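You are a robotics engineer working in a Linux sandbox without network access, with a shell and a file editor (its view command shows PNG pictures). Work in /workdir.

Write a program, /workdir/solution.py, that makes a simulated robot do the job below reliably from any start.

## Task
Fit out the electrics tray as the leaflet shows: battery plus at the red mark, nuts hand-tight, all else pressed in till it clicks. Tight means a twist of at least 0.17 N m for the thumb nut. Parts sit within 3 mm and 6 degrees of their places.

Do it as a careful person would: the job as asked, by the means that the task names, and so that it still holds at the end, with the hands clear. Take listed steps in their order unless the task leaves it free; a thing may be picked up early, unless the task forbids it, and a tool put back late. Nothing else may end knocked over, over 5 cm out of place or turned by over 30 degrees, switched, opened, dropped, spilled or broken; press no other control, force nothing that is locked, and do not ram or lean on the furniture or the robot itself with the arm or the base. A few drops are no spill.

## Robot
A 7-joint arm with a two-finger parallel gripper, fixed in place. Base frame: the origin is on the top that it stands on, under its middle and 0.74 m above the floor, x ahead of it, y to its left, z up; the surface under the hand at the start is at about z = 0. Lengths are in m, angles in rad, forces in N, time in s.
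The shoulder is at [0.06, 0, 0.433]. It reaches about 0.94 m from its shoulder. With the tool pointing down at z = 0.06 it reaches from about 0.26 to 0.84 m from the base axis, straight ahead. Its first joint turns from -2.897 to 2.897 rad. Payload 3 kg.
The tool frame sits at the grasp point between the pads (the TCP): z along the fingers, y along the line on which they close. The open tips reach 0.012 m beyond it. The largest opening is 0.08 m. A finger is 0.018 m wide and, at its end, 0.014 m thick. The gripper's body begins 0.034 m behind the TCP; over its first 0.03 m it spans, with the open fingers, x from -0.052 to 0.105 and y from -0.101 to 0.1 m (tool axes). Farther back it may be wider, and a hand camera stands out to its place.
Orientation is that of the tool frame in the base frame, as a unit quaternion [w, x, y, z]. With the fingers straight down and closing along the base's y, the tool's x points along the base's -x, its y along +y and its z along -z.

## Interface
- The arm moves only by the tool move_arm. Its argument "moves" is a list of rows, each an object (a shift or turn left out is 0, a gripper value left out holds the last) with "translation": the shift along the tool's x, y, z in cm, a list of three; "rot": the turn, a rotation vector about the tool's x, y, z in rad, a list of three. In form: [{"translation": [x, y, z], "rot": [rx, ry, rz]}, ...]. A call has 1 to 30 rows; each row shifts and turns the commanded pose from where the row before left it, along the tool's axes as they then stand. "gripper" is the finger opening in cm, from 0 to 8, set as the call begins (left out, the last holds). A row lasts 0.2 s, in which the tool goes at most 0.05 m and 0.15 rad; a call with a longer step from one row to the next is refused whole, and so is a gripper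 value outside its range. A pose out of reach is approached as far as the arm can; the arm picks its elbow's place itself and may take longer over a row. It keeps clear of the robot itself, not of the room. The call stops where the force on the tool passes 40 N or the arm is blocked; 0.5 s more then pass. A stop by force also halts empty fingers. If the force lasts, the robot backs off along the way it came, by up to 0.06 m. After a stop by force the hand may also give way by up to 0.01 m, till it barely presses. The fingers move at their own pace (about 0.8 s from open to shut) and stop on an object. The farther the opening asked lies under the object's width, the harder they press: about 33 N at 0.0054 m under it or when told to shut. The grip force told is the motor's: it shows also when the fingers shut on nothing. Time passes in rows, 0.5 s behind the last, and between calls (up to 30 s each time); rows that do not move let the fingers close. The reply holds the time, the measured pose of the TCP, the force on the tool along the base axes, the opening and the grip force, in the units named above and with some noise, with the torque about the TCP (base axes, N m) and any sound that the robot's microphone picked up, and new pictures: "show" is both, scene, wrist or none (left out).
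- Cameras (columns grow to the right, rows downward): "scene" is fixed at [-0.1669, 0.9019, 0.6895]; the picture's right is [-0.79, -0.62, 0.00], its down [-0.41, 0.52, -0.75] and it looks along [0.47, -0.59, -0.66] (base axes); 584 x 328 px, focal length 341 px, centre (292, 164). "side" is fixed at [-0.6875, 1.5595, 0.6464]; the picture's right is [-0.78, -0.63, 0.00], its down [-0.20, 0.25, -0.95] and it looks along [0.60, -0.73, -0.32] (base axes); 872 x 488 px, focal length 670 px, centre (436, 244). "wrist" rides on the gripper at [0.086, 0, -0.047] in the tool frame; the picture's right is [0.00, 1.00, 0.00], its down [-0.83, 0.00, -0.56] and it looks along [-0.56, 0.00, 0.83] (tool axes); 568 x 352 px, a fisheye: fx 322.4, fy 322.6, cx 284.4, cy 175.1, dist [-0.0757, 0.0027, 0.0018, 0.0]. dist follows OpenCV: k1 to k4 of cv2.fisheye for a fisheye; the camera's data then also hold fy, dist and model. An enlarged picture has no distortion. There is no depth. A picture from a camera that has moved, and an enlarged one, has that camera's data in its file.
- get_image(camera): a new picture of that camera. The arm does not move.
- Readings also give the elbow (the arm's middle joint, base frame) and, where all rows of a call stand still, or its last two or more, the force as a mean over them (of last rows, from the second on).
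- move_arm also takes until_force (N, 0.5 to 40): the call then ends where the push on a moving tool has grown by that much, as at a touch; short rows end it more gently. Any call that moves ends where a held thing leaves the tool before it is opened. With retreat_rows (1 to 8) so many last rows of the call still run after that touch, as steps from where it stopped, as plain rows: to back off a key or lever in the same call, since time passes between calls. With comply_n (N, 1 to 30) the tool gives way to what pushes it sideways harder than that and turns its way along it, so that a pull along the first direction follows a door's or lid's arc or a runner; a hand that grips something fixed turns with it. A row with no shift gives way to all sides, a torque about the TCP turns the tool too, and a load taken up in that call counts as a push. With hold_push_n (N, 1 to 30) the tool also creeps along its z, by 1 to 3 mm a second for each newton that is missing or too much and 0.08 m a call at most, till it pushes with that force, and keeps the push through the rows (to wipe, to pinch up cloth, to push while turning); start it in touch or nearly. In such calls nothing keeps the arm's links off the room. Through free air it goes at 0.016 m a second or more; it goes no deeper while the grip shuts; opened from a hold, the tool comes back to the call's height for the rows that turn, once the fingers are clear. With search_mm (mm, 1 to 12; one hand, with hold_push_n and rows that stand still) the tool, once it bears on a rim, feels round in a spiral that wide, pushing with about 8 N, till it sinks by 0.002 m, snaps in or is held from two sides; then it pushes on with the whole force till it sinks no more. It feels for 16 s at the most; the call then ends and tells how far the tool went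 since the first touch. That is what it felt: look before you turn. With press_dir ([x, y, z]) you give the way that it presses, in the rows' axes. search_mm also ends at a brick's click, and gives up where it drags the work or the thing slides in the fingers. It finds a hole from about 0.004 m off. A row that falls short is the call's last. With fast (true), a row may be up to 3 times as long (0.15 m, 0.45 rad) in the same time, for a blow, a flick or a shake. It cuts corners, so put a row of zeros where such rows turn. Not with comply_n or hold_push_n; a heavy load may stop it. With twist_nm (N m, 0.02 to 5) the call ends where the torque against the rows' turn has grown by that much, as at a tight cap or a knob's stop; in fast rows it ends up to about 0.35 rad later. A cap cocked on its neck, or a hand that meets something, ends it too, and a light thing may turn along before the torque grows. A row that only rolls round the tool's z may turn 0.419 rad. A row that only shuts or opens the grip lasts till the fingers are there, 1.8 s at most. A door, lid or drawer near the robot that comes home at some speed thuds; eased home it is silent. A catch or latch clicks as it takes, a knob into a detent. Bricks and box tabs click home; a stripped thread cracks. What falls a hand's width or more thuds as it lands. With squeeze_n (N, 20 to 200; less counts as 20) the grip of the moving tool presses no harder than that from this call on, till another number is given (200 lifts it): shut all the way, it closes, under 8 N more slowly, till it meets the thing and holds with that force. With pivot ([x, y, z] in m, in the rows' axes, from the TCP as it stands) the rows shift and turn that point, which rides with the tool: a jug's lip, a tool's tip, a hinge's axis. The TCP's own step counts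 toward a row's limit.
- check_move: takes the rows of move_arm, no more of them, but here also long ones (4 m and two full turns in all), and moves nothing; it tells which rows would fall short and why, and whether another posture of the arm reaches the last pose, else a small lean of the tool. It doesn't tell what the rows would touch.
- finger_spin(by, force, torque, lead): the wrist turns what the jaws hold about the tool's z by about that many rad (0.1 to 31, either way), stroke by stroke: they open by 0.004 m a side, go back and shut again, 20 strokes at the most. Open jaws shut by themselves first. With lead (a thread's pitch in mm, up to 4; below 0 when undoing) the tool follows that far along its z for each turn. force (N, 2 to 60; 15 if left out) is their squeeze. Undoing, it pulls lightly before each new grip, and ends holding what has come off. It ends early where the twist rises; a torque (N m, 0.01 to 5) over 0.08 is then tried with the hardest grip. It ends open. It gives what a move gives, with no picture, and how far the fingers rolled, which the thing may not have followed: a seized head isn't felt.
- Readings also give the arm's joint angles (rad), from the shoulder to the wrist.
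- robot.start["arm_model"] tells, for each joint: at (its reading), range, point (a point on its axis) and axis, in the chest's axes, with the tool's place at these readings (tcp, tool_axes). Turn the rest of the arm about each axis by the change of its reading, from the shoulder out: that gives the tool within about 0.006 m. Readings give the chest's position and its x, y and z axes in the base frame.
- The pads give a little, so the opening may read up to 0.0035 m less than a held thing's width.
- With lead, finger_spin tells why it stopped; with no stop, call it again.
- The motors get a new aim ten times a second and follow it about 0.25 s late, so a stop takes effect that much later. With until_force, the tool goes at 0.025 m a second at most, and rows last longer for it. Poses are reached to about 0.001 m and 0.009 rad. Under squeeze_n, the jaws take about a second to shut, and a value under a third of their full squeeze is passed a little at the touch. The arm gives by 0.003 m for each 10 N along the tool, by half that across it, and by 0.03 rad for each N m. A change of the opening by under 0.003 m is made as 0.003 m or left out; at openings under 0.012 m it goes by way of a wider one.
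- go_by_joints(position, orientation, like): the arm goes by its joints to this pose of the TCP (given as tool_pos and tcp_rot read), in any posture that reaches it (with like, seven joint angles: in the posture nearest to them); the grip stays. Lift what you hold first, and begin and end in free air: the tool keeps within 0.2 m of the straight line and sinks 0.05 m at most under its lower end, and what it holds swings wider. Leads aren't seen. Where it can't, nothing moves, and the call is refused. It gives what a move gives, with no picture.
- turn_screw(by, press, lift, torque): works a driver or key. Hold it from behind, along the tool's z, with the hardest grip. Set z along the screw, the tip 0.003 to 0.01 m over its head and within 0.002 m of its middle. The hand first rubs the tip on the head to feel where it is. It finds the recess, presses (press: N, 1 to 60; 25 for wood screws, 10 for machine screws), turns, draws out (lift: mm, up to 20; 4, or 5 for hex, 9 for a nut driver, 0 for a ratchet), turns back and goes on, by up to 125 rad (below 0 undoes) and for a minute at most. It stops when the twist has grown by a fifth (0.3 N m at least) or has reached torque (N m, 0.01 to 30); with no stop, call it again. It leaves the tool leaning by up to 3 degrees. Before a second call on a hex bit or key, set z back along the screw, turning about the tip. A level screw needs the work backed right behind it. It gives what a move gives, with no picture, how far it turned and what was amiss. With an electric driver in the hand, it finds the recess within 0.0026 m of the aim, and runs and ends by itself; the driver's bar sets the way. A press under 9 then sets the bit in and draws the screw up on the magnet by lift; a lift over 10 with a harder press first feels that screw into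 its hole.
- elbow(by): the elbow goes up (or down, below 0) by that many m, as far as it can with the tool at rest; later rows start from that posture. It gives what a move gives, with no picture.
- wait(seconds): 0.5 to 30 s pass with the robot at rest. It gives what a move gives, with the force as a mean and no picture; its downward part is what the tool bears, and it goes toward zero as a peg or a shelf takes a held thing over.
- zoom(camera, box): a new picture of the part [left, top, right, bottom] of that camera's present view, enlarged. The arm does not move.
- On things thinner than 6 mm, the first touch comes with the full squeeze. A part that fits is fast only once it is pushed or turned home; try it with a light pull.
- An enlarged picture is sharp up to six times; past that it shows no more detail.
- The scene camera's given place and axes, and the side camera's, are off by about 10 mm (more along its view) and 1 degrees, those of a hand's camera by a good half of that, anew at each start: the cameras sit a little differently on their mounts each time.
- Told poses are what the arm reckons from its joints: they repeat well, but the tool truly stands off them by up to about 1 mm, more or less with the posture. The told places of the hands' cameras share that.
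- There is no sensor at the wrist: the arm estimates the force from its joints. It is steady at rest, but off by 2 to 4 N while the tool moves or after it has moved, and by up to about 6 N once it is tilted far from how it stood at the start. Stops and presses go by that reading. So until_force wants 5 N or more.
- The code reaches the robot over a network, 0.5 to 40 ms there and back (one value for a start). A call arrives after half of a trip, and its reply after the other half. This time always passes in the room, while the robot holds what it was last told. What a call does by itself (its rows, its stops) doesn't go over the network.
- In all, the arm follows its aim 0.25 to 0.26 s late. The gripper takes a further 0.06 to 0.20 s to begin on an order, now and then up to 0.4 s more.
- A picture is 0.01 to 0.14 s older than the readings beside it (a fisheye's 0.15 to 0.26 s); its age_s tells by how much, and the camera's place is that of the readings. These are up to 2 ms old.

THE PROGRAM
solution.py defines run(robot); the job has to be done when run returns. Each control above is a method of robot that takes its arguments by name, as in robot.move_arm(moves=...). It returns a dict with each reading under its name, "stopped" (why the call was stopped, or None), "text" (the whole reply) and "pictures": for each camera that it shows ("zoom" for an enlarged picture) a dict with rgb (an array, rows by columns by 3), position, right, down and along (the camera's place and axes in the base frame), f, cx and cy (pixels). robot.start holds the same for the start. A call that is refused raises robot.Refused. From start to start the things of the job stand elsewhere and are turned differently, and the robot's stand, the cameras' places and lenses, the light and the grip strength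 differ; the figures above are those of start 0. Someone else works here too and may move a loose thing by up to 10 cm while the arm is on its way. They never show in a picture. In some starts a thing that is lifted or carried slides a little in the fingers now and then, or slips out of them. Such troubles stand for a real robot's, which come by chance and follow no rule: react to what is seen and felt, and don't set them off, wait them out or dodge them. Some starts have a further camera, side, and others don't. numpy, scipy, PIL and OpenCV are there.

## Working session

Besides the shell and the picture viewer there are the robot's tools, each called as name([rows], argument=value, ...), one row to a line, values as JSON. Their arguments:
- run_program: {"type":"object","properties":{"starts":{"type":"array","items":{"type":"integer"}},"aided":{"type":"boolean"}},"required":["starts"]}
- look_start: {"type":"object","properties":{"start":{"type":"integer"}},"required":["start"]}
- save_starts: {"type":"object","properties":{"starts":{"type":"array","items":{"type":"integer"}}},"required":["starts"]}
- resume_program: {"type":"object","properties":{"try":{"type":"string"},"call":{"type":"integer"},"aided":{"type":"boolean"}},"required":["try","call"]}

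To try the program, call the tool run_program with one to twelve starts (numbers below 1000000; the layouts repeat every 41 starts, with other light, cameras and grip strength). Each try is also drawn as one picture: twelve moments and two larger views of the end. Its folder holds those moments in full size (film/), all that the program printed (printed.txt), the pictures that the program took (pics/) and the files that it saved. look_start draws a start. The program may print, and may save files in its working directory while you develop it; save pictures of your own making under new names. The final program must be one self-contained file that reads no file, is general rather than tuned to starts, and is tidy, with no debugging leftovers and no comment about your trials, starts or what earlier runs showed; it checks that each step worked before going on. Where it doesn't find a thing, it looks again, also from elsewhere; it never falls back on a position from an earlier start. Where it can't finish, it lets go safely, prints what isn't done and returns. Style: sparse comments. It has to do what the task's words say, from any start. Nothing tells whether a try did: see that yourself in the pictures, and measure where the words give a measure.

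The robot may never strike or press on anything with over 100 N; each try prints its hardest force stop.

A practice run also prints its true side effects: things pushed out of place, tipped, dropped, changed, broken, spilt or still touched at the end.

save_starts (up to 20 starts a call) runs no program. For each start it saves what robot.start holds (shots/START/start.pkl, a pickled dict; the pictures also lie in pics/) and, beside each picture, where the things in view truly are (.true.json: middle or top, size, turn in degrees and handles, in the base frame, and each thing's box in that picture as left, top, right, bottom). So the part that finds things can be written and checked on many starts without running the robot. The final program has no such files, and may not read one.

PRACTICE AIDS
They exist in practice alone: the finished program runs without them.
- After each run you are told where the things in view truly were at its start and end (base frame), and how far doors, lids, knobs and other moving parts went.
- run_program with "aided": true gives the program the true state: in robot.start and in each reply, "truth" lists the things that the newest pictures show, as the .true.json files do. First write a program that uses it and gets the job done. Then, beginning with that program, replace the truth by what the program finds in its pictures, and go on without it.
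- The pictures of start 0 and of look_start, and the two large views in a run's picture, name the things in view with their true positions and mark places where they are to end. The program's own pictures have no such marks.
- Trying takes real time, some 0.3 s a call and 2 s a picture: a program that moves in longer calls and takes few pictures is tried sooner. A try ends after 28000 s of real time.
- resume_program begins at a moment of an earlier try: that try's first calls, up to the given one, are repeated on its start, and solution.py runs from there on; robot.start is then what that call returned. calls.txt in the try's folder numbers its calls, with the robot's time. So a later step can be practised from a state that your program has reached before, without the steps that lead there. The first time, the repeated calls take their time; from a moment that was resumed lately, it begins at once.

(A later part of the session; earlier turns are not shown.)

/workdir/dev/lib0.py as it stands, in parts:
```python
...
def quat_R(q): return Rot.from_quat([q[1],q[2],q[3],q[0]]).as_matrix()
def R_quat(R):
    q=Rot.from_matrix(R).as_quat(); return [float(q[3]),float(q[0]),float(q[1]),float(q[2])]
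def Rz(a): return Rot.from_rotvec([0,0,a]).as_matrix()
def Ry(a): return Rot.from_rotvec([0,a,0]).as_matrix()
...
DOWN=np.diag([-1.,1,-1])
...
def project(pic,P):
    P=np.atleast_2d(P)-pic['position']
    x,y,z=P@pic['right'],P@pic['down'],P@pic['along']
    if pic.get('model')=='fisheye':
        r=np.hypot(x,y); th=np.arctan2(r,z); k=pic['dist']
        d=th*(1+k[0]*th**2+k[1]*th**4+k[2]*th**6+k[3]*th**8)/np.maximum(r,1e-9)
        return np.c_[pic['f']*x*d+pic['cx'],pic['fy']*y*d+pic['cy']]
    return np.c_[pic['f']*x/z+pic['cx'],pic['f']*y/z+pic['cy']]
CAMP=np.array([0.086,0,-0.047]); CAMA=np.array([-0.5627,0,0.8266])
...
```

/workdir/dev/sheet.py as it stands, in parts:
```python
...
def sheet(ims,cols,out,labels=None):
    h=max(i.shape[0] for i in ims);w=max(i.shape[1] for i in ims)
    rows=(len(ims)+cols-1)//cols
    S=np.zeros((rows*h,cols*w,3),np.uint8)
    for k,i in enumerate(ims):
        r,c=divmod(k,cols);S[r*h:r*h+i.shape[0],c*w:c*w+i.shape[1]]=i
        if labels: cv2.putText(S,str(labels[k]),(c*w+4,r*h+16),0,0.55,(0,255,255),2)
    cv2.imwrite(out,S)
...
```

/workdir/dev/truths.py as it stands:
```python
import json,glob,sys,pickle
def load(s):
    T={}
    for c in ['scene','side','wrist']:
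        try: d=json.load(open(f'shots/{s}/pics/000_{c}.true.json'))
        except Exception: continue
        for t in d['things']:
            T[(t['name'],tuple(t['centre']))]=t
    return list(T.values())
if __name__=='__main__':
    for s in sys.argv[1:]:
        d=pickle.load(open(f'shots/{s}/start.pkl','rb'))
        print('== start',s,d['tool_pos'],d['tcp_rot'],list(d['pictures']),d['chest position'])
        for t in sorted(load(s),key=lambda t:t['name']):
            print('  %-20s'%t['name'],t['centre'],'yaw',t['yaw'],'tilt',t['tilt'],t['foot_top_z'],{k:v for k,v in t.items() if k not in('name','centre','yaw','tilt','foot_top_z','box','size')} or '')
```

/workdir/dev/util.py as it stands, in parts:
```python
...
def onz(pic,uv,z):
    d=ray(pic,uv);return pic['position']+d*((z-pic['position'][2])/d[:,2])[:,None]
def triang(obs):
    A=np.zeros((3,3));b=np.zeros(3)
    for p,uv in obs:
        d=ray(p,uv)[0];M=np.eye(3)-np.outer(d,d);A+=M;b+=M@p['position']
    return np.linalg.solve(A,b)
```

View /workdir/viz/a.png

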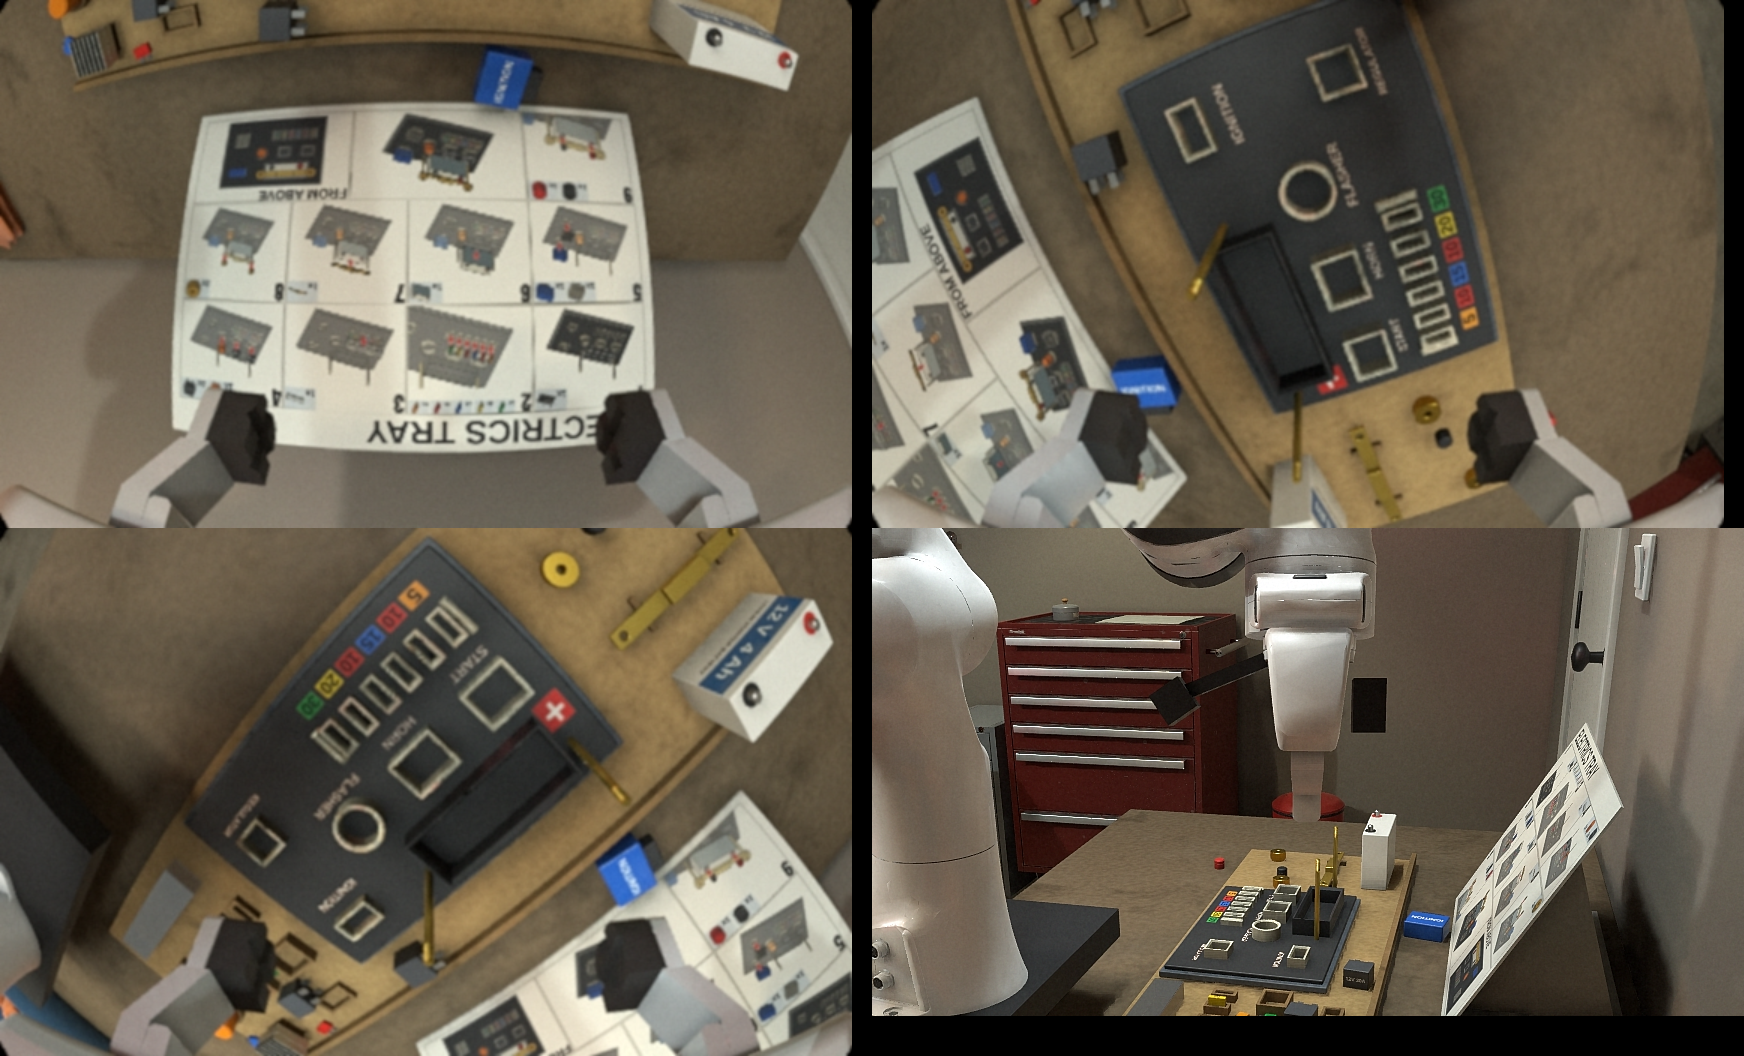

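```bash
cd /workdir; cat > dev/t6.py <<'E'
from meas import *
a,c,d,e=pickle.load(open('dev/tmp.pkl','rb'))
B=lambda p:np.round((p-[0.2839,0.3787,0])@RB,4)
print(B(triang([(a,(203/1.5,117/1.5)),(c,((977-872)/1.5,97/1.5))])))
print(B(triang([(a,(629/1.5,113/1.5)),(c,((1186-872)/1.5,479/1.5)),(d,(741/1.5,(791-528)/1.5))])))
print(B(triang([(a,(173/1.5,428/1.5)),(e,(1623-872,806-528))])))
print('table',B(onz(a,(785/1.5,260/1.5),0)[0]),B(onz(a,(10/1.5,260/1.5),0)[0]))
from truths import load
BP={}
def boardpose(s):
    T=load(s)
    for t in T:
        if 'regul' in t['name'] and t['tilt']==0 and t['yaw'] in(-90,-135,180,-180):
            y=np.radians(t['yaw']);return np.array([*t['centre'][:2],0])-Rz(y)@[0.30,0.115,0],y
    for t in T:
        if 'batt' in t['name'] and t['yaw'] in(-90,-135,180,-180):
            y=np.radians(t['yaw']);return np.array([*t['centre'][:2],0])-Rz(y)@[-0.265,0.11,0],y
def wire(im,pic,pts,sc=1,col=(0,255,0)):
    pts=np.array(pts,float)
    for a,b in zip(pts,np.roll(pts,-1,0)):
        uv=project(pic,a+(b-a)*np.linspace(0,1,20)[:,None])*sc-0.5
        cv2.polylines(im,[(uv*16).astype(np.int32)],False,col,1,cv2.LINE_AA,4)
import collections
G=collections.defaultdict(list)
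for s in range(41):
    b=boardpose(s);BP[s]=b
    G[None if b is None else (*np.round(b[0][:2]/2,3)*2,np.degrees(b[1]))].append(s)
for k in G: print(k,G[k])
pickle.dump(BP,open('dev/BP.pkl','wb'))
ims=[]
for s in (1,5,6,13,15,17,28,33,34,36,39,40):
    if BP[s] is None: continue
    o,y=BP[s];p=pickle.load(open(f'shots/{s}/start.pkl','rb'))['pictures']['scene'];im=p['rgb'][:,:,::-1].copy()
    W=lambda P:np.array(P)@Rz(y).T+o
    wire(im,p,W([[-.36,-.11,.009],[.36,-.11,.009],[.36,.16,.009],[-.36,.16,.009]]))
    wire(im,p,W([[-.26,.235,0],[.20,.235,0],[.2,.41,.27],[-.26,.41,.27]]))
    ims.append(im)
sheet(ims,3,'viz/a.png')
E
python3 dev/t6.py
```

```text
[0.2119 0.231  0.0011]
[-0.2099  0.2286  0.0049]
[0.211  0.3842 0.2684]
table [-0.5742  0.4405  0.    ] [0.7631 0.4487 0.    ]
(np.float64(0.284), np.float64(0.28), np.float64(-90.0)) [0, 39]
(np.float64(0.236), np.float64(0.38), np.float64(-90.0)) [1, 34]
(np.float64(0.47), np.float64(0.068), np.float64(-135.0)) [2, 7, 10, 13, 15, 22]
(np.float64(0.284), np.float64(0.38), np.float64(-90.0)) [3, 5, 23, 24, 31, 33]
(np.float64(0.234), np.float64(0.38), np.float64(-90.0)) [4, 9]
(np.float64(0.284), np.float64(0.18), np.float64(-90.0)) [6, 16, 25]
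(np.float64(0.286), np.float64(0.28), np.float64(-90.0)) [8, 11, 14, 18, 28]
(np.float64(0.4), np.float64(-0.004), np.float64(-135.0)) [12, 19, 30]
(np.float64(0.38), np.float64(-0.236), np.float64(180.0)) [17]
None [20, 26, 27, 35]
(np.float64(0.286), np.float64(0.18), np.float64(-90.0)) [21, 29, 38, 40]
(np.float64(0.38), np.float64(-0.234), np.float64(180.0)) [32]
(np.float64(0.38), np.float64(-0.284), np.float64(-180.0)) [36]
(np.float64(0.254), np.float64(0.44), np.float64(-90.0)) [37]
```

View /workdir/viz/a.png

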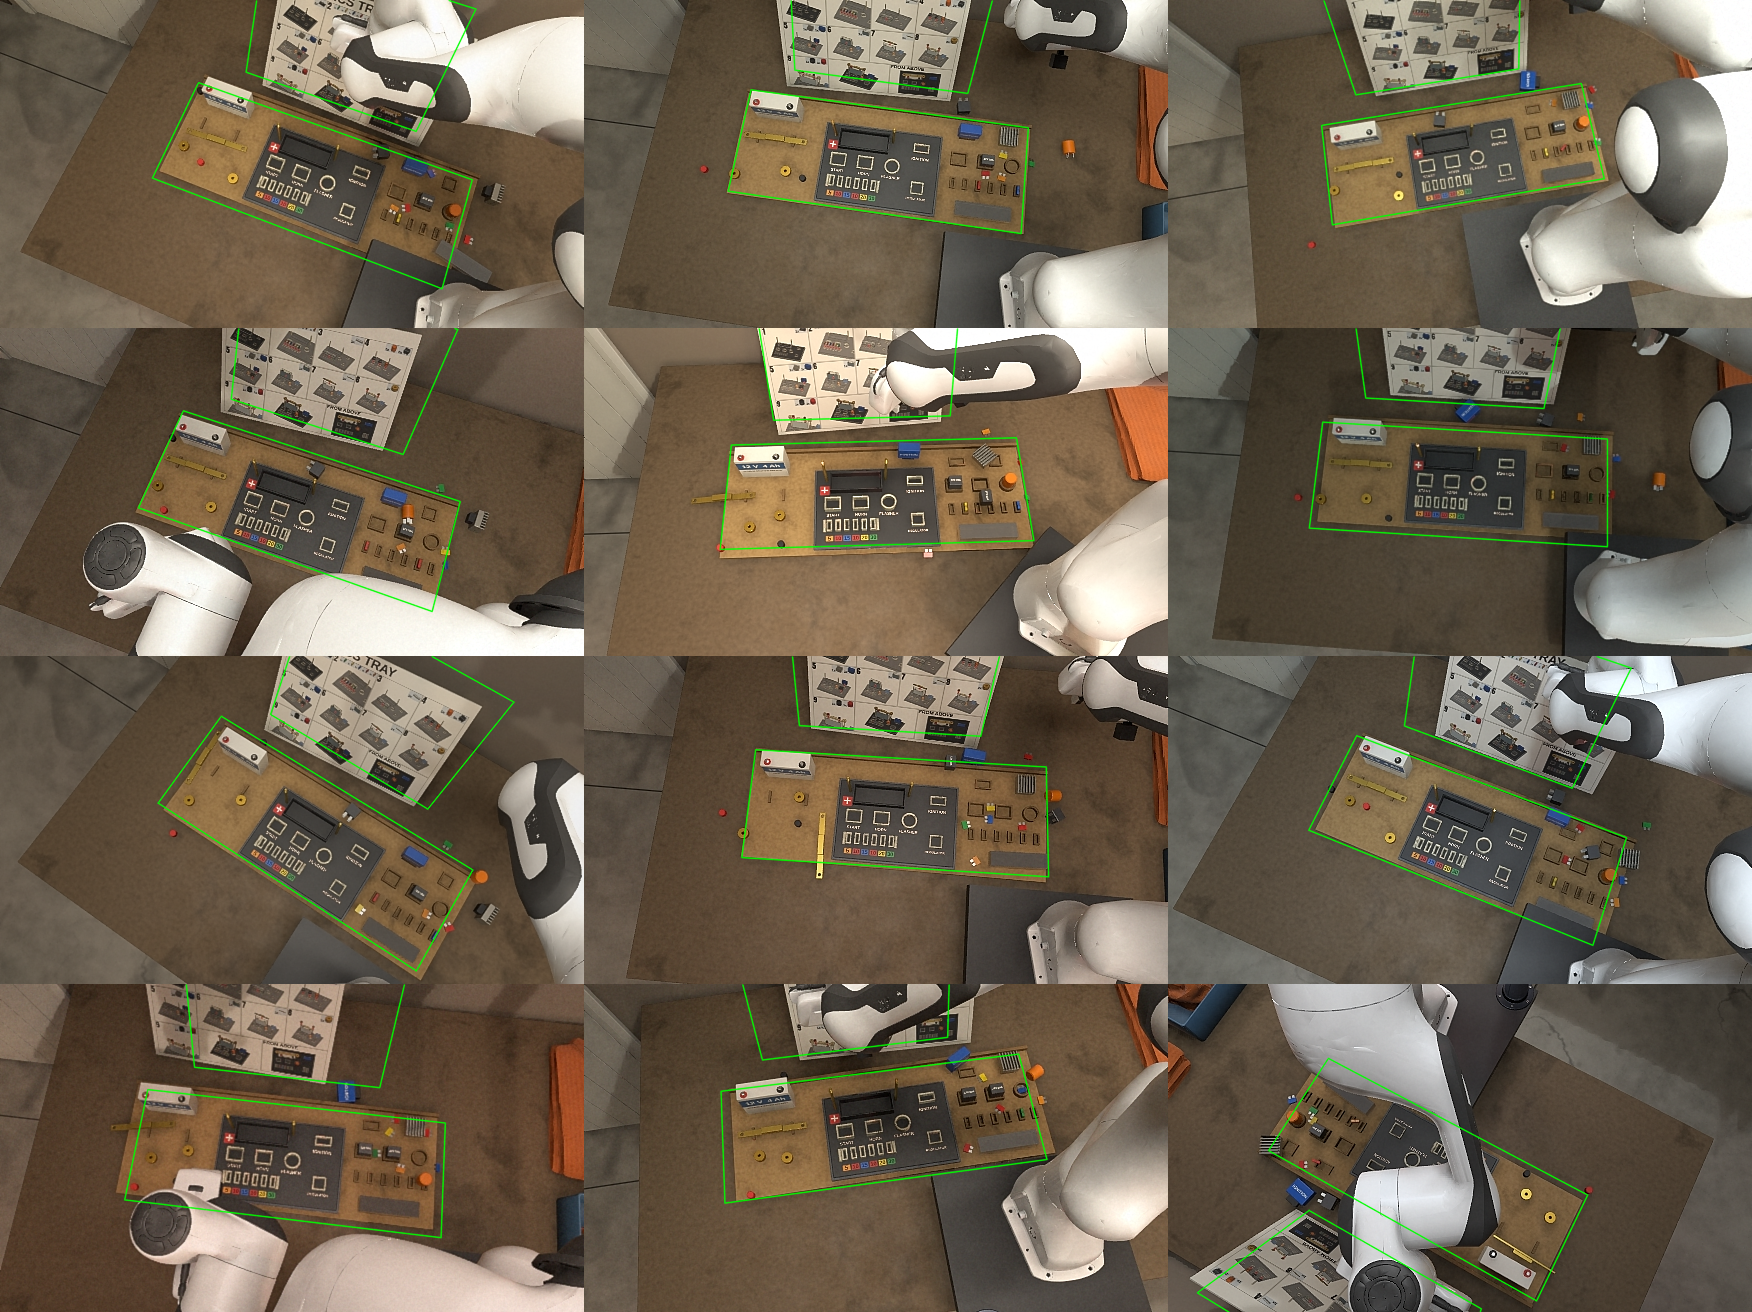

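```bash
cd /workdir
cat > dev/kin0.py <<'E'
class Kin:
    def __init__(s, start):
        m = start['arm_model']; base = np.array(start['chest position'])
        s.q0 = np.array(m['at']); s.lo, s.hi = np.array(m['range']).T
        s.pt = np.array(m['point']) + base
        s.ax = np.array(m['axis']); s.ax /= np.linalg.norm(s.ax, axis=1)[:, None]
        s.tcp = np.array(m['tcp']) + base
        s.R0 = Rot.from_matrix(np.array(m['tool_axes']).T).as_matrix()
        s.K = np.array([np.cross(np.eye(3), a) for a in s.ax])
    def fk(s, q):
        q = np.atleast_2d(q); n = len(q)
        R = np.tile(np.eye(3), (n, 1, 1)); t = np.zeros((n, 3)); P = []; A = []
        for j in range(7):
            P.append(R @ s.pt[j] + t); A.append(R @ s.ax[j])
            a = (q[:, j] - s.q0[j])[:, None, None]
            R = R @ (np.eye(3) + np.sin(a) * s.K[j] + (1 - np.cos(a)) * (s.K[j] @ s.K[j]))
            t = P[-1] - R @ s.pt[j]
        return R @ s.tcp + t, R @ s.R0, np.stack(P, 1), np.stack(A, 1)
    def ik(s, p, R, seed=None, iters=40):
        p = np.atleast_2d(p); R = R.reshape(-1, 3, 3); n = len(p)
        if seed is None:
            w = p - 0.2 * R[:, :, 2]
            az = np.arctan2(w[:, 1], w[:, 0] - 0.06)
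            yaw = np.arctan2(-R[:, 0, 1] - R[:, 1, 0], R[:, 1, 1] - R[:, 0, 0])
            q = np.tile([0, 0.3, 0, 2.2, 0, 0.7, 0.], (n, 1)); q[:, 0] = az
            q[:, 6] = (az - yaw + 0.785 + np.pi) % (2 * np.pi) - np.pi - 0.785
        else: q = np.broadcast_to(seed, (n, 7)).copy()
        for it in range(iters):
            c, C, P, A = s.fk(q)
            e = np.c_[p - c, 0.3 * Rot.from_matrix(R @ C.transpose(0, 2, 1)).as_rotvec()]
            J = np.concatenate([np.cross(A, c[:, None] - P), 0.3 * A], 2)
            g = np.maximum(q - s.hi + 0.25, 0) + np.minimum(q - s.lo - 0.25, 0)
            g = 2 * g; g[:, 2] += 0.3 * q[:, 2]
            g *= -(it < iters - 6)*1.0
            G = J.transpose(0, 2, 1) @ J + 2e-4 * np.eye(6)
            dq = g + (J @ np.linalg.solve(G, (e - np.einsum('nij,ni->nj', J, g))[..., None]))[..., 0]
            q = np.clip(q + dq / np.maximum(1, np.abs(dq).max(1) / 0.4)[:, None], s.lo + 0.02, s.hi - 0.02)
        return q, np.linalg.norm(e, axis=1)
E
cat > dev/exp0.py <<'E'
class Arm:
    def __init__(s,robot):
        s.r=robot; s.k=Kin(robot.start); s.take(robot.start); s.p,s.R=s.mp,s.mR; s.v=True
    def take(s,r):
        s.last=r; s.mp=np.array(r['tool_pos']); s.mR=quat_R(r['tcp_rot']); s.q=np.array(r['joint angles'])
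    def say(s,tag,r):
        known=('t','tool_pos','tcp_rot','ft_force','wrist_torque','grip_width','finger_force','joint angles','elbow','chest position','chest axes','joints allow','mean force','stops so far')
        ex=[l for l in r['text'].split('\n') if not l.startswith(known)]
        print(tag,'t',r['t'],np.round(s.mp*1000,1).tolist(),'err',np.round((s.mp-s.p)*1000,1).tolist(),round(float(np.linalg.norm(Rot.from_matrix(s.R.T@s.mR).as_rotvec())),3),'F',r['ft_force'],'g',r['grip_width'],r['finger_force'],'q',np.round(s.q,2).tolist(),ex or '')
    def rows(s,p,R,step=0.045,turn=0.14):
        p=np.array(p,float)
        rv=Rot.from_matrix(s.R.T@R).as_rotvec()
        n=int(max(1,np.ceil(np.linalg.norm(p-s.p)/step),np.ceil(np.linalg.norm(rv)/turn)))
        out=[];Rc=s.R
        for i in range(n):
            out.append({'translation':(Rc.T@(p-s.p)/n*100).tolist(),'rot':(rv/n).tolist()})
            Rc=Rc@Rot.from_rotvec(rv/n).as_matrix()
        return out
    def go(s,p,R=None,**k):
        R=s.R if R is None else R
        rows=s.rows(p,R,**{a:k.pop(a) for a in('step','turn') if a in k})
        r=s.r.move_arm(moves=rows,**k)
        s.p=np.array(p,float); s.R=R; s.take(r); s.say('go',r)
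        if r['stopped'] or 'commanded pose' in r['text']: s.p,s.R=s.mp,s.mR
        return r
    def grip(s,g,**k):
        r=s.r.move_arm(moves=[{}],gripper=g,**k); s.take(r); s.say('grip',r); return r
    def jump(s,p,R):
        q,e=s.k.ik(np.array(p,float),R)
        try: r=s.r.go_by_joints(position=[float(x) for x in p],orientation=R_quat(R),like=q[0].tolist())
        except s.r.Refused as x: print('refused',x,q,e); return
        s.p=np.array(p,float); s.R=R; s.take(r); s.say('jump',r); print('   wanted',np.round(q[0],2).tolist(),e)
        return r
    def snap(s,P=None,half=60):
        pic=getattr(s,'pic',None)
        if P is None: P=s.mp
        c=s.mR.T@(np.array(P)-s.mp)
        u,v=project(dict(position=CAMP,right=np.array([0,1,0.]),down=np.array([-0.8266,0,-0.5627]),along=CAMA,f=322.4,fy=322.4,cx=284,cy=175,dist=[-0.0757,0.0027,0.0018,0],model='fisheye'),c)[0]
        u=np.clip(u,half,568-half); v=np.clip(v,half,352-half)
        return s.r.zoom(camera='wrist',box=[int(u-half),int(v-half),int(u+half),int(v+half)])
    def far(s,P,half=40,cam='side'):
        pic=s.r.start['pictures'][cam];u,v=project(pic,P)[0];H,W=pic['rgb'].shape[:2]
        u=np.clip(u,half*1.8,W-half*1.8); v=np.clip(v,half,H-half)
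        return s.r.zoom(camera=cam,box=[int(u-half*1.8),int(v-half),int(u+half*1.8),int(v+half)])
def truth(r,name): return [(t['centre'],t['yaw'],t['tilt'],t['foot_top_z']) for t in r['truth'] if name in t['name']]
E
cat dev/lib0.py dev/kin0.py dev/exp0.py > solution.py; cat >> solution.py <<'E'
def run(robot):
    A=Arm(robot)
    A.jump([0.08,0.50,0.15],Rz(1.4)@DOWN)
    A.grip(0)
    A.go([0.08,0.50,0.03]); A.go([0.08,0.50,0.0],until_force=5,step=0.002)
    A.go(A.p+[0,0,0.02])
    for th in (0.785,0.87,0.96):
        A.go([0.08,0.50,0.035],Rz(1.4)@Ry(th)@DOWN); A.go([0.08,0.50,0.0],until_force=5,step=0.002);A.go(A.p+[0,0,0.02])
    A.go([0.08,0.50,0.06],Rz(1.4)@DOWN)
    A.go([0.08,0.50,0.06],Rz(1.4)@Ry(-0.7)@DOWN); A.go([0.08,0.50,0.01],until_force=5,step=0.002);A.go(A.p+[0,0,0.1])
    A.jump([0.30,0.125,0.2],DOWN)
    # probes near the platform
    for x in (0.27,0.25,0.23,0.21,0.19,0.163):
        for yaw,tilt in ((0,0),(0,0.5),(0,0.8),(1.57,0)):
            R=Rz(yaw)@Ry(tilt)@DOWN
            mv=[{'translation':[0,0,0],'rot':Rot.from_matrix(A.R.T@R).as_rotvec().tolist()},{'translation':(R.T@(np.array([x,0.125,0.04])-A.p)*100).tolist()}]
            print(x,yaw,tilt,robot.check_move(moves=mv)['text'])
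    A.jump([0.35,-0.1,0.25],Rz(2.5)@DOWN)
    A.jump([0.25,0.45,0.2],Rz(-0.5)@DOWN)
E
```

```text
(no output)
```

run_program(starts=[3], aided=true)

```text
start 3: the program ran to its end; ended at 51 s after 45 calls; force stops 0; side effects: none; picture: runs/012_start3/film.png
truly, at the start (base frame, m): scooter battery middle [0.395, 0.645, 0.056], turned -90.0 degrees; hold-down bar middle [0.325, 0.645, 0.022], turned -90.0 degrees; five amp fuse middle [0.308, 0.155, 0.012], turned -11.0 degrees; ten amp fuse middle [0.307, 0.126, 0.012], turned -97.0 degrees; fifteen amp fuse middle [0.388, 0.024, 0.012], turned -83.0 degrees; ten amp fuse middle [0.426, 0.125, 0.012], turned 14.0 degrees; twenty amp fuse middle [0.275, 0.169, 0.018], turned -90.0 degrees; thirty amp fuse middle [0.332, 0.159, 0.012], turned 176.0 degrees; thumb nut middle [0.23, 0.694, 0.017], turned 175.0 degrees; thumb nut middle [0.261, 0.571, 0.017], turned -142.0 degrees; terminal cap middle [0.142, 0.66, 0.008], turned 25.0 degrees; terminal cap middle [0.253, 0.616, 0.017], turned 60.0 degrees; square relay middle [0.417, 0.278, 0.021], turned -8.0 degrees; square relay middle [0.372, 0.157, 0.021], turned -6.0 degrees; ignition unit middle [0.482, 0.467, 0.012], turned -11.0 degrees; finned regulator middle [0.4, 0.08, 0.028], turned -90.0 degrees
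truly, at the end (base frame, m): scooter battery middle [0.395, 0.645, 0.056], turned -90.0 degrees; hold-down bar middle [0.325, 0.645, 0.022], turned -90.0 degrees; five amp fuse middle [0.308, 0.155, 0.012], turned -11.0 degrees; ten amp fuse middle [0.307, 0.126, 0.012], turned -97.0 degrees; fifteen amp fuse middle [0.388, 0.024, 0.012], turned -83.0 degrees; ten amp fuse middle [0.426, 0.125, 0.012], turned 14.0 degrees; twenty amp fuse middle [0.275, 0.169, 0.018], turned -90.0 degrees; thirty amp fuse middle [0.332, 0.159, 0.012], turned 176.0 degrees; thumb nut middle [0.23, 0.694, 0.017], turned 175.0 degrees; thumb nut middle [0.261, 0.571, 0.017], turned -142.0 degrees; terminal cap middle [0.142, 0.66, 0.008], turned 25.0 degrees; terminal cap middle [0.253, 0.616, 0.017], turned 60.0 degrees; square relay middle [0.417, 0.278, 0.021], turned -8.0 degrees; square relay middle [0.372, 0.157, 0.021], turned -6.0 degrees; ignition unit middle [0.482, 0.467, 0.012], turned -11.0 degrees; finned regulator middle [0.4, 0.08, 0.028], turned -90.0 degrees
 in reach
0.23 0 0 would fall short: row 2 (row 2: the arm would meet the robot's body; short by 0.018 m and 0.0 rad; no clear posture reaches the last pose from here; it does with the tool turned by [0.0, 0.262, 0.0] rad about the base axes)
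0.23 0 0.5 every row is in reach
0.23 0 0.8 every row is in reach
0.23 1.57 0 would fall short: row 2 (row 2: the arm would meet the robot's body; short by 0.03 m and 0.0 rad; no clear posture reaches the last pose from here; it does with the tool turned by [-0.367, 0.367, 0.0] rad about the base axes)
0.21 0 0 would fall short: row 2 (row 2: the arm would meet the robot's body; short by 0.019 m and 0.0 rad; no clear posture reaches the last pose from here; it does with the tool turned by [0.0, 0.262, 0.0] rad about the base axes)
0.21 0 0.5 every row is in reach
0.21 0 0.8 every row is in reach
0.21 1.57 0 would fall short: row 2 (row 2: the arm would meet the robot's body; short by 0.034 m and 0.0 rad; no clear posture reaches the last pose from here; it does with the tool turned by [0.0, 0.524, 0.0] rad about the base axes)
0.19 0 0 would fall short: row 2 (row 2: the arm would meet the robot's body; short by 0.02 m and 0.0 rad; no clear posture reaches the last pose from here; it does with the tool turned by [0.0, 0.262, 0.0] rad about the base axes)
0.19 0 0.5 every row is in reach
0.19 0 0.8 every row is in reach
0.19 1.57 0 would fall short: row 2 (row 2: the arm would meet the robot's body; short by 0.036 m and 0.0 rad; no clear posture reaches the last pose from here; it does with the tool turned by [0.0, 0.524, 0.0] rad about the base axes)
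0.163 0 0 would fall short: row 2 (row 2: the arm would meet the robot's body; short by 0.034 m and 0.0 rad; no clear posture reaches the last pose from here; it does with the tool turned by [0.0, 0.262, 0.0] rad about the base axes)
0.163 0 0.5 every row is in reach
0.163 0 0.8 every row is in reach
0.163 1.57 0 would fall short: row 2 (row 2: the arm would meet the robot's body; short by 0.039 m and 0.0 rad; no clear posture reaches the last pose from here)
jump t 43.8 [349.9, -100.3, 250.0] err [-0.1, -0.3, 0.0] 0.002 F [0.9, 2.2, 1.5] g 0.0 24.9 q [-0.32, -0.36, -0.01, 3.01, -0.01, 0.48, -2.83] 
   wanted [-0.33, -0.36, -0.0, 3.01, -0.0, 0.49, -2.83] [3.6291473e-15]
jump t 50.5 [250.3, 450.1, 200.0] err [0.3, 0.1, 0.0] 0.004 F [0.0, 1.0, 0.4] g 0.0 25.4 q [1.15, 0.26, 0.02, 2.44, -0.01, 0.45, 1.68] 
   wanted [1.17, 0.26, -0.0, 2.44, 0.0, 0.45, 1.67] [2.39439361e-16]
```

```bash
cd /workdir; cat $(ls -d runs/* | tail -1)/printed.txt | cut -c1-420
```

```text
jump t 1.9 [79.3, 499.6, 149.5] err [-0.7, -0.4, -0.5] 0.004 F [-0.8, 1.8, 1.5] g 0.08 0.0 q [1.51, 0.42, 0.02, 2.38, -0.03, 0.35, 0.15] 
   wanted [1.53, 0.41, 0.0, 2.38, 0.0, 0.35, 0.13] [2.03100072e-16]
grip t 3.4 [80.0, 499.9, 149.9] err [0.0, -0.1, -0.1] 0.004 F [1.1, 2.6, -0.3] g 0.0 25.2 q [1.51, 0.41, 0.02, 2.38, -0.03, 0.35, 0.15] 
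go t 4.5 [79.9, 500.1, 30.8] err [-0.1, 0.1, 0.8] 0.004 F [0.4, 1.4, 1.6] g 0.0 24.8 q [1.51, 0.76, 0.01, 2.24, -0.05, 0.14, 0.17] 
go t 7.2 [80.3, 500.1, 12.1] err [0.3, 0.1, 12.1] 0.002 F [-0.4, 0.9, -0.1] g 0.0 24.7 q [1.51, 0.81, 0.01, 2.22, -0.05, 0.12, 0.17] ["stopped in row 11: the force on the tool changed by as much as was asked; the commanded pose now lies on the row's line, as far along as the tool got"]
go t 8.0 [80.2, 499.0, 31.8] err [-0.1, -1.1, -0.3] 0.002 F [0.4, 0.8, 0.0] g 0.0 25.1 q [1.51, 0.75, 0.01, 2.25, -0.06, 0.14, 0.17] 
go t 9.7 [80.2, 500.3, 35.7] err [0.2, 0.3, 0.7] 0.005 F [0.4, 0.2, 0.8] g 0.0 25.3 q [1.42, 1.02, 0.09, 1.57, -0.0, 1.33, 0.11] 
go t 12.7 [80.1, 499.6, 15.1] err [0.1, -0.4, 15.1] 0.005 F [-1.2, 0.3, 1.7] g 0.0 25.3 q [1.42, 1.08, 0.09, 1.54, -0.01, 1.32, 0.11] ["stopped in row 12: the force on the tool changed by as much as was asked; the commanded pose now lies on the row's line, as far along as the tool got"]
go t 13.4 [79.9, 499.4, 34.6] err [-0.2, -0.2, -0.5] 0.003 F [-0.1, -0.8, 0.8] g 0.0 25.0 q [1.42, 1.02, 0.1, 1.57, -0.01, 1.33, 0.11] 
go t 14.1 [79.5, 499.8, 34.9] err [-0.5, -0.2, -0.1] 0.007 F [1.4, 0.0, 0.2] g 0.0 24.9 q [1.42, 1.09, 0.1, 1.47, -0.01, 1.46, 0.1] 
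go t 17.1 [79.7, 500.4, 14.7] err [-0.3, 0.4, 14.7] 0.007 F [1.4, 0.5, 2.5] g 0.0 24.8 q [1.42, 1.14, 0.1, 1.43, -0.01, 1.44, 0.1] ["stopped in row 12: the force on the tool changed by as much as was asked; the commanded pose now lies on the row's line, as far along as the tool got"]
go t 17.8 [79.5, 499.0, 34.7] err [-0.2, -1.4, 0.0] 0.0 F [0.6, -0.5, 1.0] g 0.0 25.2 q [1.41, 1.09, 0.1, 1.47, -0.01, 1.45, 0.11] 
go t 18.6 [80.2, 499.5, 35.2] err [0.2, -0.5, 0.2] 0.007 F [0.8, 0.7, 0.7] g 0.0 25.6 q [1.42, 1.16, 0.1, 1.35, -0.01, 1.59, 0.12] 
go t 21.4 [80.2, 499.7, 16.5] err [0.2, -0.3, 16.5] 0.007 F [1.1, 0.7, 2.3] g 0.0 24.3 q [1.42, 1.21, 0.1, 1.31, -0.01, 1.58, 0.12] ["stopped in row 12: the force on the tool changed by as much as was asked; the commanded pose now lies on the row's line, as far along as the tool got"]
go t 22.1 [80.3, 499.6, 36.7] err [0.1, -0.1, 0.2] 0.0 F [1.1, 0.6, 0.3] g 0.0 24.4 q [1.41, 1.15, 0.11, 1.36, -0.01, 1.59, 0.12] 
go t 24.0 [80.0, 499.7, 60.7] err [0.0, -0.3, 0.7] 0.006 F [0.7, 1.8, 2.3] g 0.0 24.9 q [1.46, 0.67, 0.04, 2.28, -0.13, 0.2, 0.23] 
go t 27.8 [80.0, 500.1, 60.5] err [0.0, 0.1, 0.5] 0.008 F [0.6, 0.5, -0.1] g 0.0 24.5 q [0.19, 1.35, 0.97, 2.35, -2.72, 0.88, 1.69] 
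go t 32.4 [79.9, 499.4, 23.1] err [-0.1, -0.6, 13.1] 0.01 F [0.0, 1.8, 2.3] g 0.0 24.9 q [0.23, 1.42, 0.9, 2.28, -2.79, 0.88, 1.71] ["stopped in row 21: the force on the tool changed by as much as was asked; the commanded pose now lies on the row's line, as far along as the tool got"]
go t 33.5 [80.0, 499.1, 123.4] err [0.1, -0.3, 0.3] 0.003 F [-0.4, 2.2, 0.8] g 0.0 25.3 q [0.12, 1.24, 1.09, 2.45, -2.57, 0.88, 1.65] 
jump t 39.2 [300.3, 124.6, 200.4] err [0.3, -0.4, 0.4] 0.004 F [0.4, 2.0, 0.5] g 0.0 25.0 q [-0.46, -0.47, 1.3, 3.03, 1.1, 0.52, -0.23] 
   wanted [0.48, -0.25, -0.0, 3.02, -0.0, 0.26, 0.48] [0.0774526]
0.27 0 0 every row is in reach
0.27 0 0.5 every row is in reach
0.27 0 0.8 every row is in reach
0.27 1.57 0 every row is in reach
0.25 0 0 every row is in reach
0.25 0 0.5 every row is in reach
0.25 0 0.8 every row is in reach
0.25 1.57 0 every row is in reach
0.23 0 0 would fall short: row 2 (row 2: the arm would meet the robot's body; short by 0.018 m and 0.0 rad; no clear posture reaches the last pose from here; it does with the tool turned by [0.0, 0.262, 0.0] rad about the base axes)
0.23 0 0.5 every row is in reach
0.23 0 0.8 every row is in reach
0.23 1.57 0 would fall short: row 2 (row 2: the arm would meet the robot's body; short by 0.03 m and 0.0 rad; no clear posture reaches the last pose from here; it does with the tool turned by [-0.367, 0.367, 0.0] rad about the base axes)
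0.21 0 0 would fall short: row 2 (row 2: the arm would meet the robot's body; short by 0.019 m and 0.0 rad; no clear posture reaches the last pose from here; it does with the tool turned by [0.0, 0.262, 0.0] rad about the base axes)
0.21 0 0.5 every row is in reach
0.21 0 0.8 every row is in reach
0.21 1.57 0 would fall short: row 2 (row 2: the arm would meet the robot's body; short by 0.034 m and 0.0 rad; no clear posture reaches the last pose from here; it does with the tool turned by [0.0, 0.524, 0.0] rad about the base axes)
0.19 0 0 would fall short: row 2 (row 2: the arm would meet the robot's body; short by 0.02 m and 0.0 rad; no clear posture reaches the last pose from here; it does with the tool turned by [0.0, 0.262, 0.0] rad about the base axes)
0.19 0 0.5 every row is in reach
0.19 0 0.8 every row is in reach
0.19 1.57 0 would fall short: row 2 (row 2: the arm would meet the robot's body; short by 0.036 m and 0.0 rad; no clear posture reaches the last pose from here; it does with the tool turned by [0.0, 0.524, 0.0] rad about the base axes)
0.163 0 0 would fall short: row 2 (row 2: the arm would meet the robot's body; short by 0.034 m and 0.0 rad; no clear posture reaches the last pose from here; it does with the tool turned by [0.0, 0.262, 0.0] rad about the base axes)
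0.163 0 0.5 every row is in reach
0.163 0 0.8 every row is in reach
0.163 1.57 0 would fall short: row 2 (row 2: the arm would meet the robot's body; short by 0.039 m and 0.0 rad; no clear posture reaches the last pose from here)
jump t 43.8 [349.9, -100.3, 250.0] err [-0.1, -0.3, 0.0] 0.002 F [0.9, 2.2, 1.5] g 0.0 24.9 q [-0.32, -0.36, -0.01, 3.01, -0.01, 0.48, -2.83] 
   wanted [-0.33, -0.36, -0.0, 3.01, -0.0, 0.49, -2.83] [3.6291473e-15]
jump t 50.5 [250.3, 450.1, 200.0] err [0.3, 0.1, 0.0] 0.004 F [0.0, 1.0, 0.4] g 0.0 25.4 q [1.15, 0.26, 0.02, 2.44, -0.01, 0.45, 1.68] 
   wanted [1.17, 0.26, -0.0, 2.44, 0.0, 0.45, 1.67] [2.39439361e-16]
```

```bash
cd /workdir
cat > dev/kin0.py <<'E'
def rot(axis, a):
    a = np.asarray(a, float); R = np.zeros(a.shape + (3, 3))
    i, j = (axis + 1) % 3, (axis + 2) % 3
    R[..., axis, axis] = 1; R[..., i, i] = R[..., j, j] = np.cos(a)
    R[..., j, i] = np.sin(a); R[..., i, j] = -np.sin(a)
    return R
class Kin:
    S = np.array([0.06, 0, 0.433]); UP = np.array([0.0825, 0, 0.316]); FORE = np.array([-0.0825, 0, 0.384]); HAND = np.array([-0.088, 0, 0.207])
    def __init__(s, start):
        s.lo, s.hi = np.array(start['arm_model']['range']).T if 'arm_model' in start else np.array([[-2.86234, 2.86234], [-1.72788, 1.72788], [-2.86234, 2.86234], [0.10472, 3.03687], [-2.86234, 2.86234], [-0.57596, 3.12414], [-3.64774, 2.07694]]).T
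    def fk(s, q):
        q = np.moveaxis(np.asarray(q), -1, 0)
        R3 = rot(2, q[0]) @ rot(1, q[1]) @ rot(2, q[2]); R4 = R3 @ rot(1, q[3]); R5 = R4 @ rot(2, q[4]); R6 = R5 @ rot(1, q[5])
        E = s.S + R3 @ s.UP; W = E + R4 @ s.FORE
        return W + R6 @ s.HAND, R6 @ rot(2, q[6])
    def all(s, p, R):
        q7 = np.linspace(s.lo[6], s.hi[6], 240)
        R6 = R @ rot(2, -q7); v = p - R6 @ s.HAND - s.S
        a, b = np.linalg.norm(s.UP), np.linalg.norm(s.FORE)
        with np.errstate(invalid='ignore'):
            q4 = np.arccos(((v * v).sum(1) - a * a - b * b) / (2 * a * b)) + np.arccos(s.UP @ s.FORE / a / b)
            w = rot(1, -q4) @ s.UP + s.FORE; v6 = np.einsum('nji,nj->ni', R6, v)
            q5 = np.arcsin(-v6[:, 1] / w[:, 0])
        q5 = np.stack([q5, np.sign(q5) * np.pi - q5])
        q6 = (np.arctan2(w[:, 0] * np.cos(q5), w[:, 2]) - np.arctan2(v6[:, 0], v6[:, 2]) + 2) % (2 * np.pi) - 2
        R3 = R6 @ rot(1, -q6) @ rot(2, -q5) @ rot(1, -q4)
        k = np.array([1, -1])[:, None, None]
        q = np.stack(np.broadcast_arrays(np.arctan2(k * R3[..., 1, 2], k * R3[..., 0, 2]), k * np.arccos(np.clip(R3[..., 2, 2], -1, 1)), np.arctan2(k * R3[..., 2, 1], -k * R3[..., 2, 0]), q4, q5, q6, q7), -1).reshape(-1, 7)
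        return q[((q > s.lo) & (q < s.hi)).all(1)]
    def ik(s, p, R):
        q = s.all(p, R)
        if not len(q): return np.zeros((1,7)), 99
        m = np.minimum(q - s.lo, s.hi - q)
        c = 0.3*q[:, 2] ** 2 + (np.sin(q[:,1])*np.sin(q[:,2]))**2 + 0.05 * q[:, 4] ** 2 + 20 * (np.maximum(0.25 - m, 0) ** 2).sum(1)
        return q[[c.argmin()]], c.min()
E
cat > dev/t7.py <<'E'
exec(open('dev/lib0.py').read()+open('dev/kin0.py').read())
import time
k=Kin({})
print(k.fk([-0.36, 0.133, 0.218, 2.426, -0.052, 0.586, -0.099]))
t=time.time();print(k.ik(np.array([0.3,0.125,0.2]),DOWN),time.time()-t)
# tilt feasibility: hinge yaw vs place
for P in ([0.08,0.5],[0.05,0.62],[0.237,0.488],[0.237,0.288],[0.237,0.188],[0.45,-0.15]):
    az=np.arctan2(P[1],P[0]-0.06);print(P)
    for th in (0.84,-0.73):
        print('  ',th,[round(float(k.ik(np.array([*P,0.02 if th>0 else 0.05]),Rz(az+np.radians(d))@Ry(th)@DOWN)[1]),1) for d in range(-150,181,30)])
E
python3 dev/t7.py
cat dev/lib0.py dev/kin0.py dev/exp0.py > solution.py; cat >> solution.py <<'E'
O=np.array([0.2839,0.3787,0]);RB=Rz(-np.pi/2)
def B(*p): return O+RB@np.array(p)
def run(robot):
    A=Arm(robot)
    d=RB@[0.82,-0.57,0]; yaw=np.arctan2(d[1],d[0])+np.pi   # camera on the blade side
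    R=Rz(yaw)@DOWN
    A.jump(B(0.3538,0.1041,0.2),R); A.grip(3.0)
    A.go(B(0.3538,0.1041,0.04)); A.snap(half=70);A.go(B(0.3538,0.1041,0.0218),step=0.005); A.grip(0); A.snap(half=50)
    A.go(B(0.3538,0.1041,0.2)); A.snap(half=50)
    S=np.array([0.08,0.5,0]); R=Rz(np.pi)@DOWN   # blades toward +x
    A.jump(S+[0,0,0.2],R); A.go(S+[0,0,0.03]);A.go(S+[0,0,0.0128],step=0.005); A.grip(3.5);A.go(S+[0,0,0.05]); A.snap(S,half=50)
    th=np.radians(48)
    R=Rz(np.pi)@Ry(th)@DOWN
    corner=R@[-0.009,0,0.012]; print(corner)
    P=S+[-0.001,0,0.0005]-corner
    A.jump(P+[0,0,0.12],R); A.go(P+[0,0,0.02]);A.go(P,step=0.005); A.snap(half=50); A.grip(0); A.snap(half=50)
    r=A.go(P+[0,0,0.12]); A.snap(half=50); print(truth(A.snap(half=50),'fifteen'))
    R=Rz(np.pi)@Ry(th-np.pi/2)@DOWN
    A.jump(S+[0,0,0.15],R);z=A.snap(half=50); print(truth(z,'fifteen'),A.mp)
    A.go(S+[0,0,0.05]);A.go(S+[0,0,0.015],until_force=5,step=0.002);z=A.snap(half=50); print(truth(z,'fifteen'),A.mp)
    A.grip(3); A.go(A.p+[0,0,0.05]);z=A.snap(S,half=50); print(truth(z,'fifteen'),A.mp)
E
```

```text
(array([ 0.5470871 , -0.06754374,  0.25427846]), array([[-9.99998766e-01,  1.53880446e-03,  3.15084338e-04],
       [ 1.53876957e-03,  9.99998810e-01, -1.10931397e-04],
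       [-3.15254665e-04, -1.10446418e-04, -9.99999944e-01]]))
(array([[-0.31522915,  0.25050196,  0.93783996,  2.61422849,  2.63575637,
        -0.42519023, -2.06686603]]), np.float64(0.8590708461232082)) 0.0008025169372558594
[0.08, 0.5]
   0.84 [0.3, 0.2, 0.1, 0.0, 0.0, 0.0, 0.0, 0.0, 0.1, 0.2, 0.3, 99.0]
   -0.73 [0.0, 0.1, 0.3, 0.3, 0.3, 2.1, 0.3, 0.2, 0.1, 0.0, 0.0, 0.0]
[0.05, 0.62]
   0.84 [0.3, 0.1, 0.1, 0.0, 99.0, 99.0, 99.0, 0.0, 0.1, 0.2, 0.3, 99.0]
   -0.73 [0.0, 0.7, 0.7, 0.6, 0.4, 0.9, 0.2, 0.1, 0.0, 0.0, 0.0, 0.0]
[0.237, 0.488]
   0.84 [0.3, 0.1, 0.1, 0.0, 0.0, 0.0, 0.0, 0.0, 0.1, 0.2, 0.3, 99.0]
   -0.73 [0.0, 0.1, 0.5, 0.5, 0.3, 1.9, 0.3, 0.2, 0.1, 0.0, 0.0, 0.0]
[0.237, 0.288]
   0.84 [0.3, 0.2, 0.1, 0.0, 0.0, 0.0, 0.0, 0.0, 0.1, 0.2, 0.3, 99.0]
   -0.73 [0.0, 0.0, 0.1, 0.2, 0.3, 99.0, 0.3, 0.2, 0.1, 0.0, 0.0, 0.0]
[0.237, 0.188]
   0.84 [0.3, 0.2, 0.1, 0.0, 0.0, 0.0, 0.0, 0.0, 0.1, 0.2, 0.3, 0.6]
   -0.73 [0.0, 0.0, 0.1, 0.2, 0.4, 99.0, 0.4, 0.2, 0.1, 0.0, 0.0, 0.0]
[0.45, -0.15]
   0.84 [0.3, 0.2, 0.1, 0.0, 0.0, 0.0, 0.0, 0.0, 0.1, 0.2, 0.3, 99.0]
   -0.73 [0.0, 0.0, 0.1, 0.2, 0.3, 99.0, 0.3, 0.2, 0.1, 0.0, 0.0, 0.0]
```

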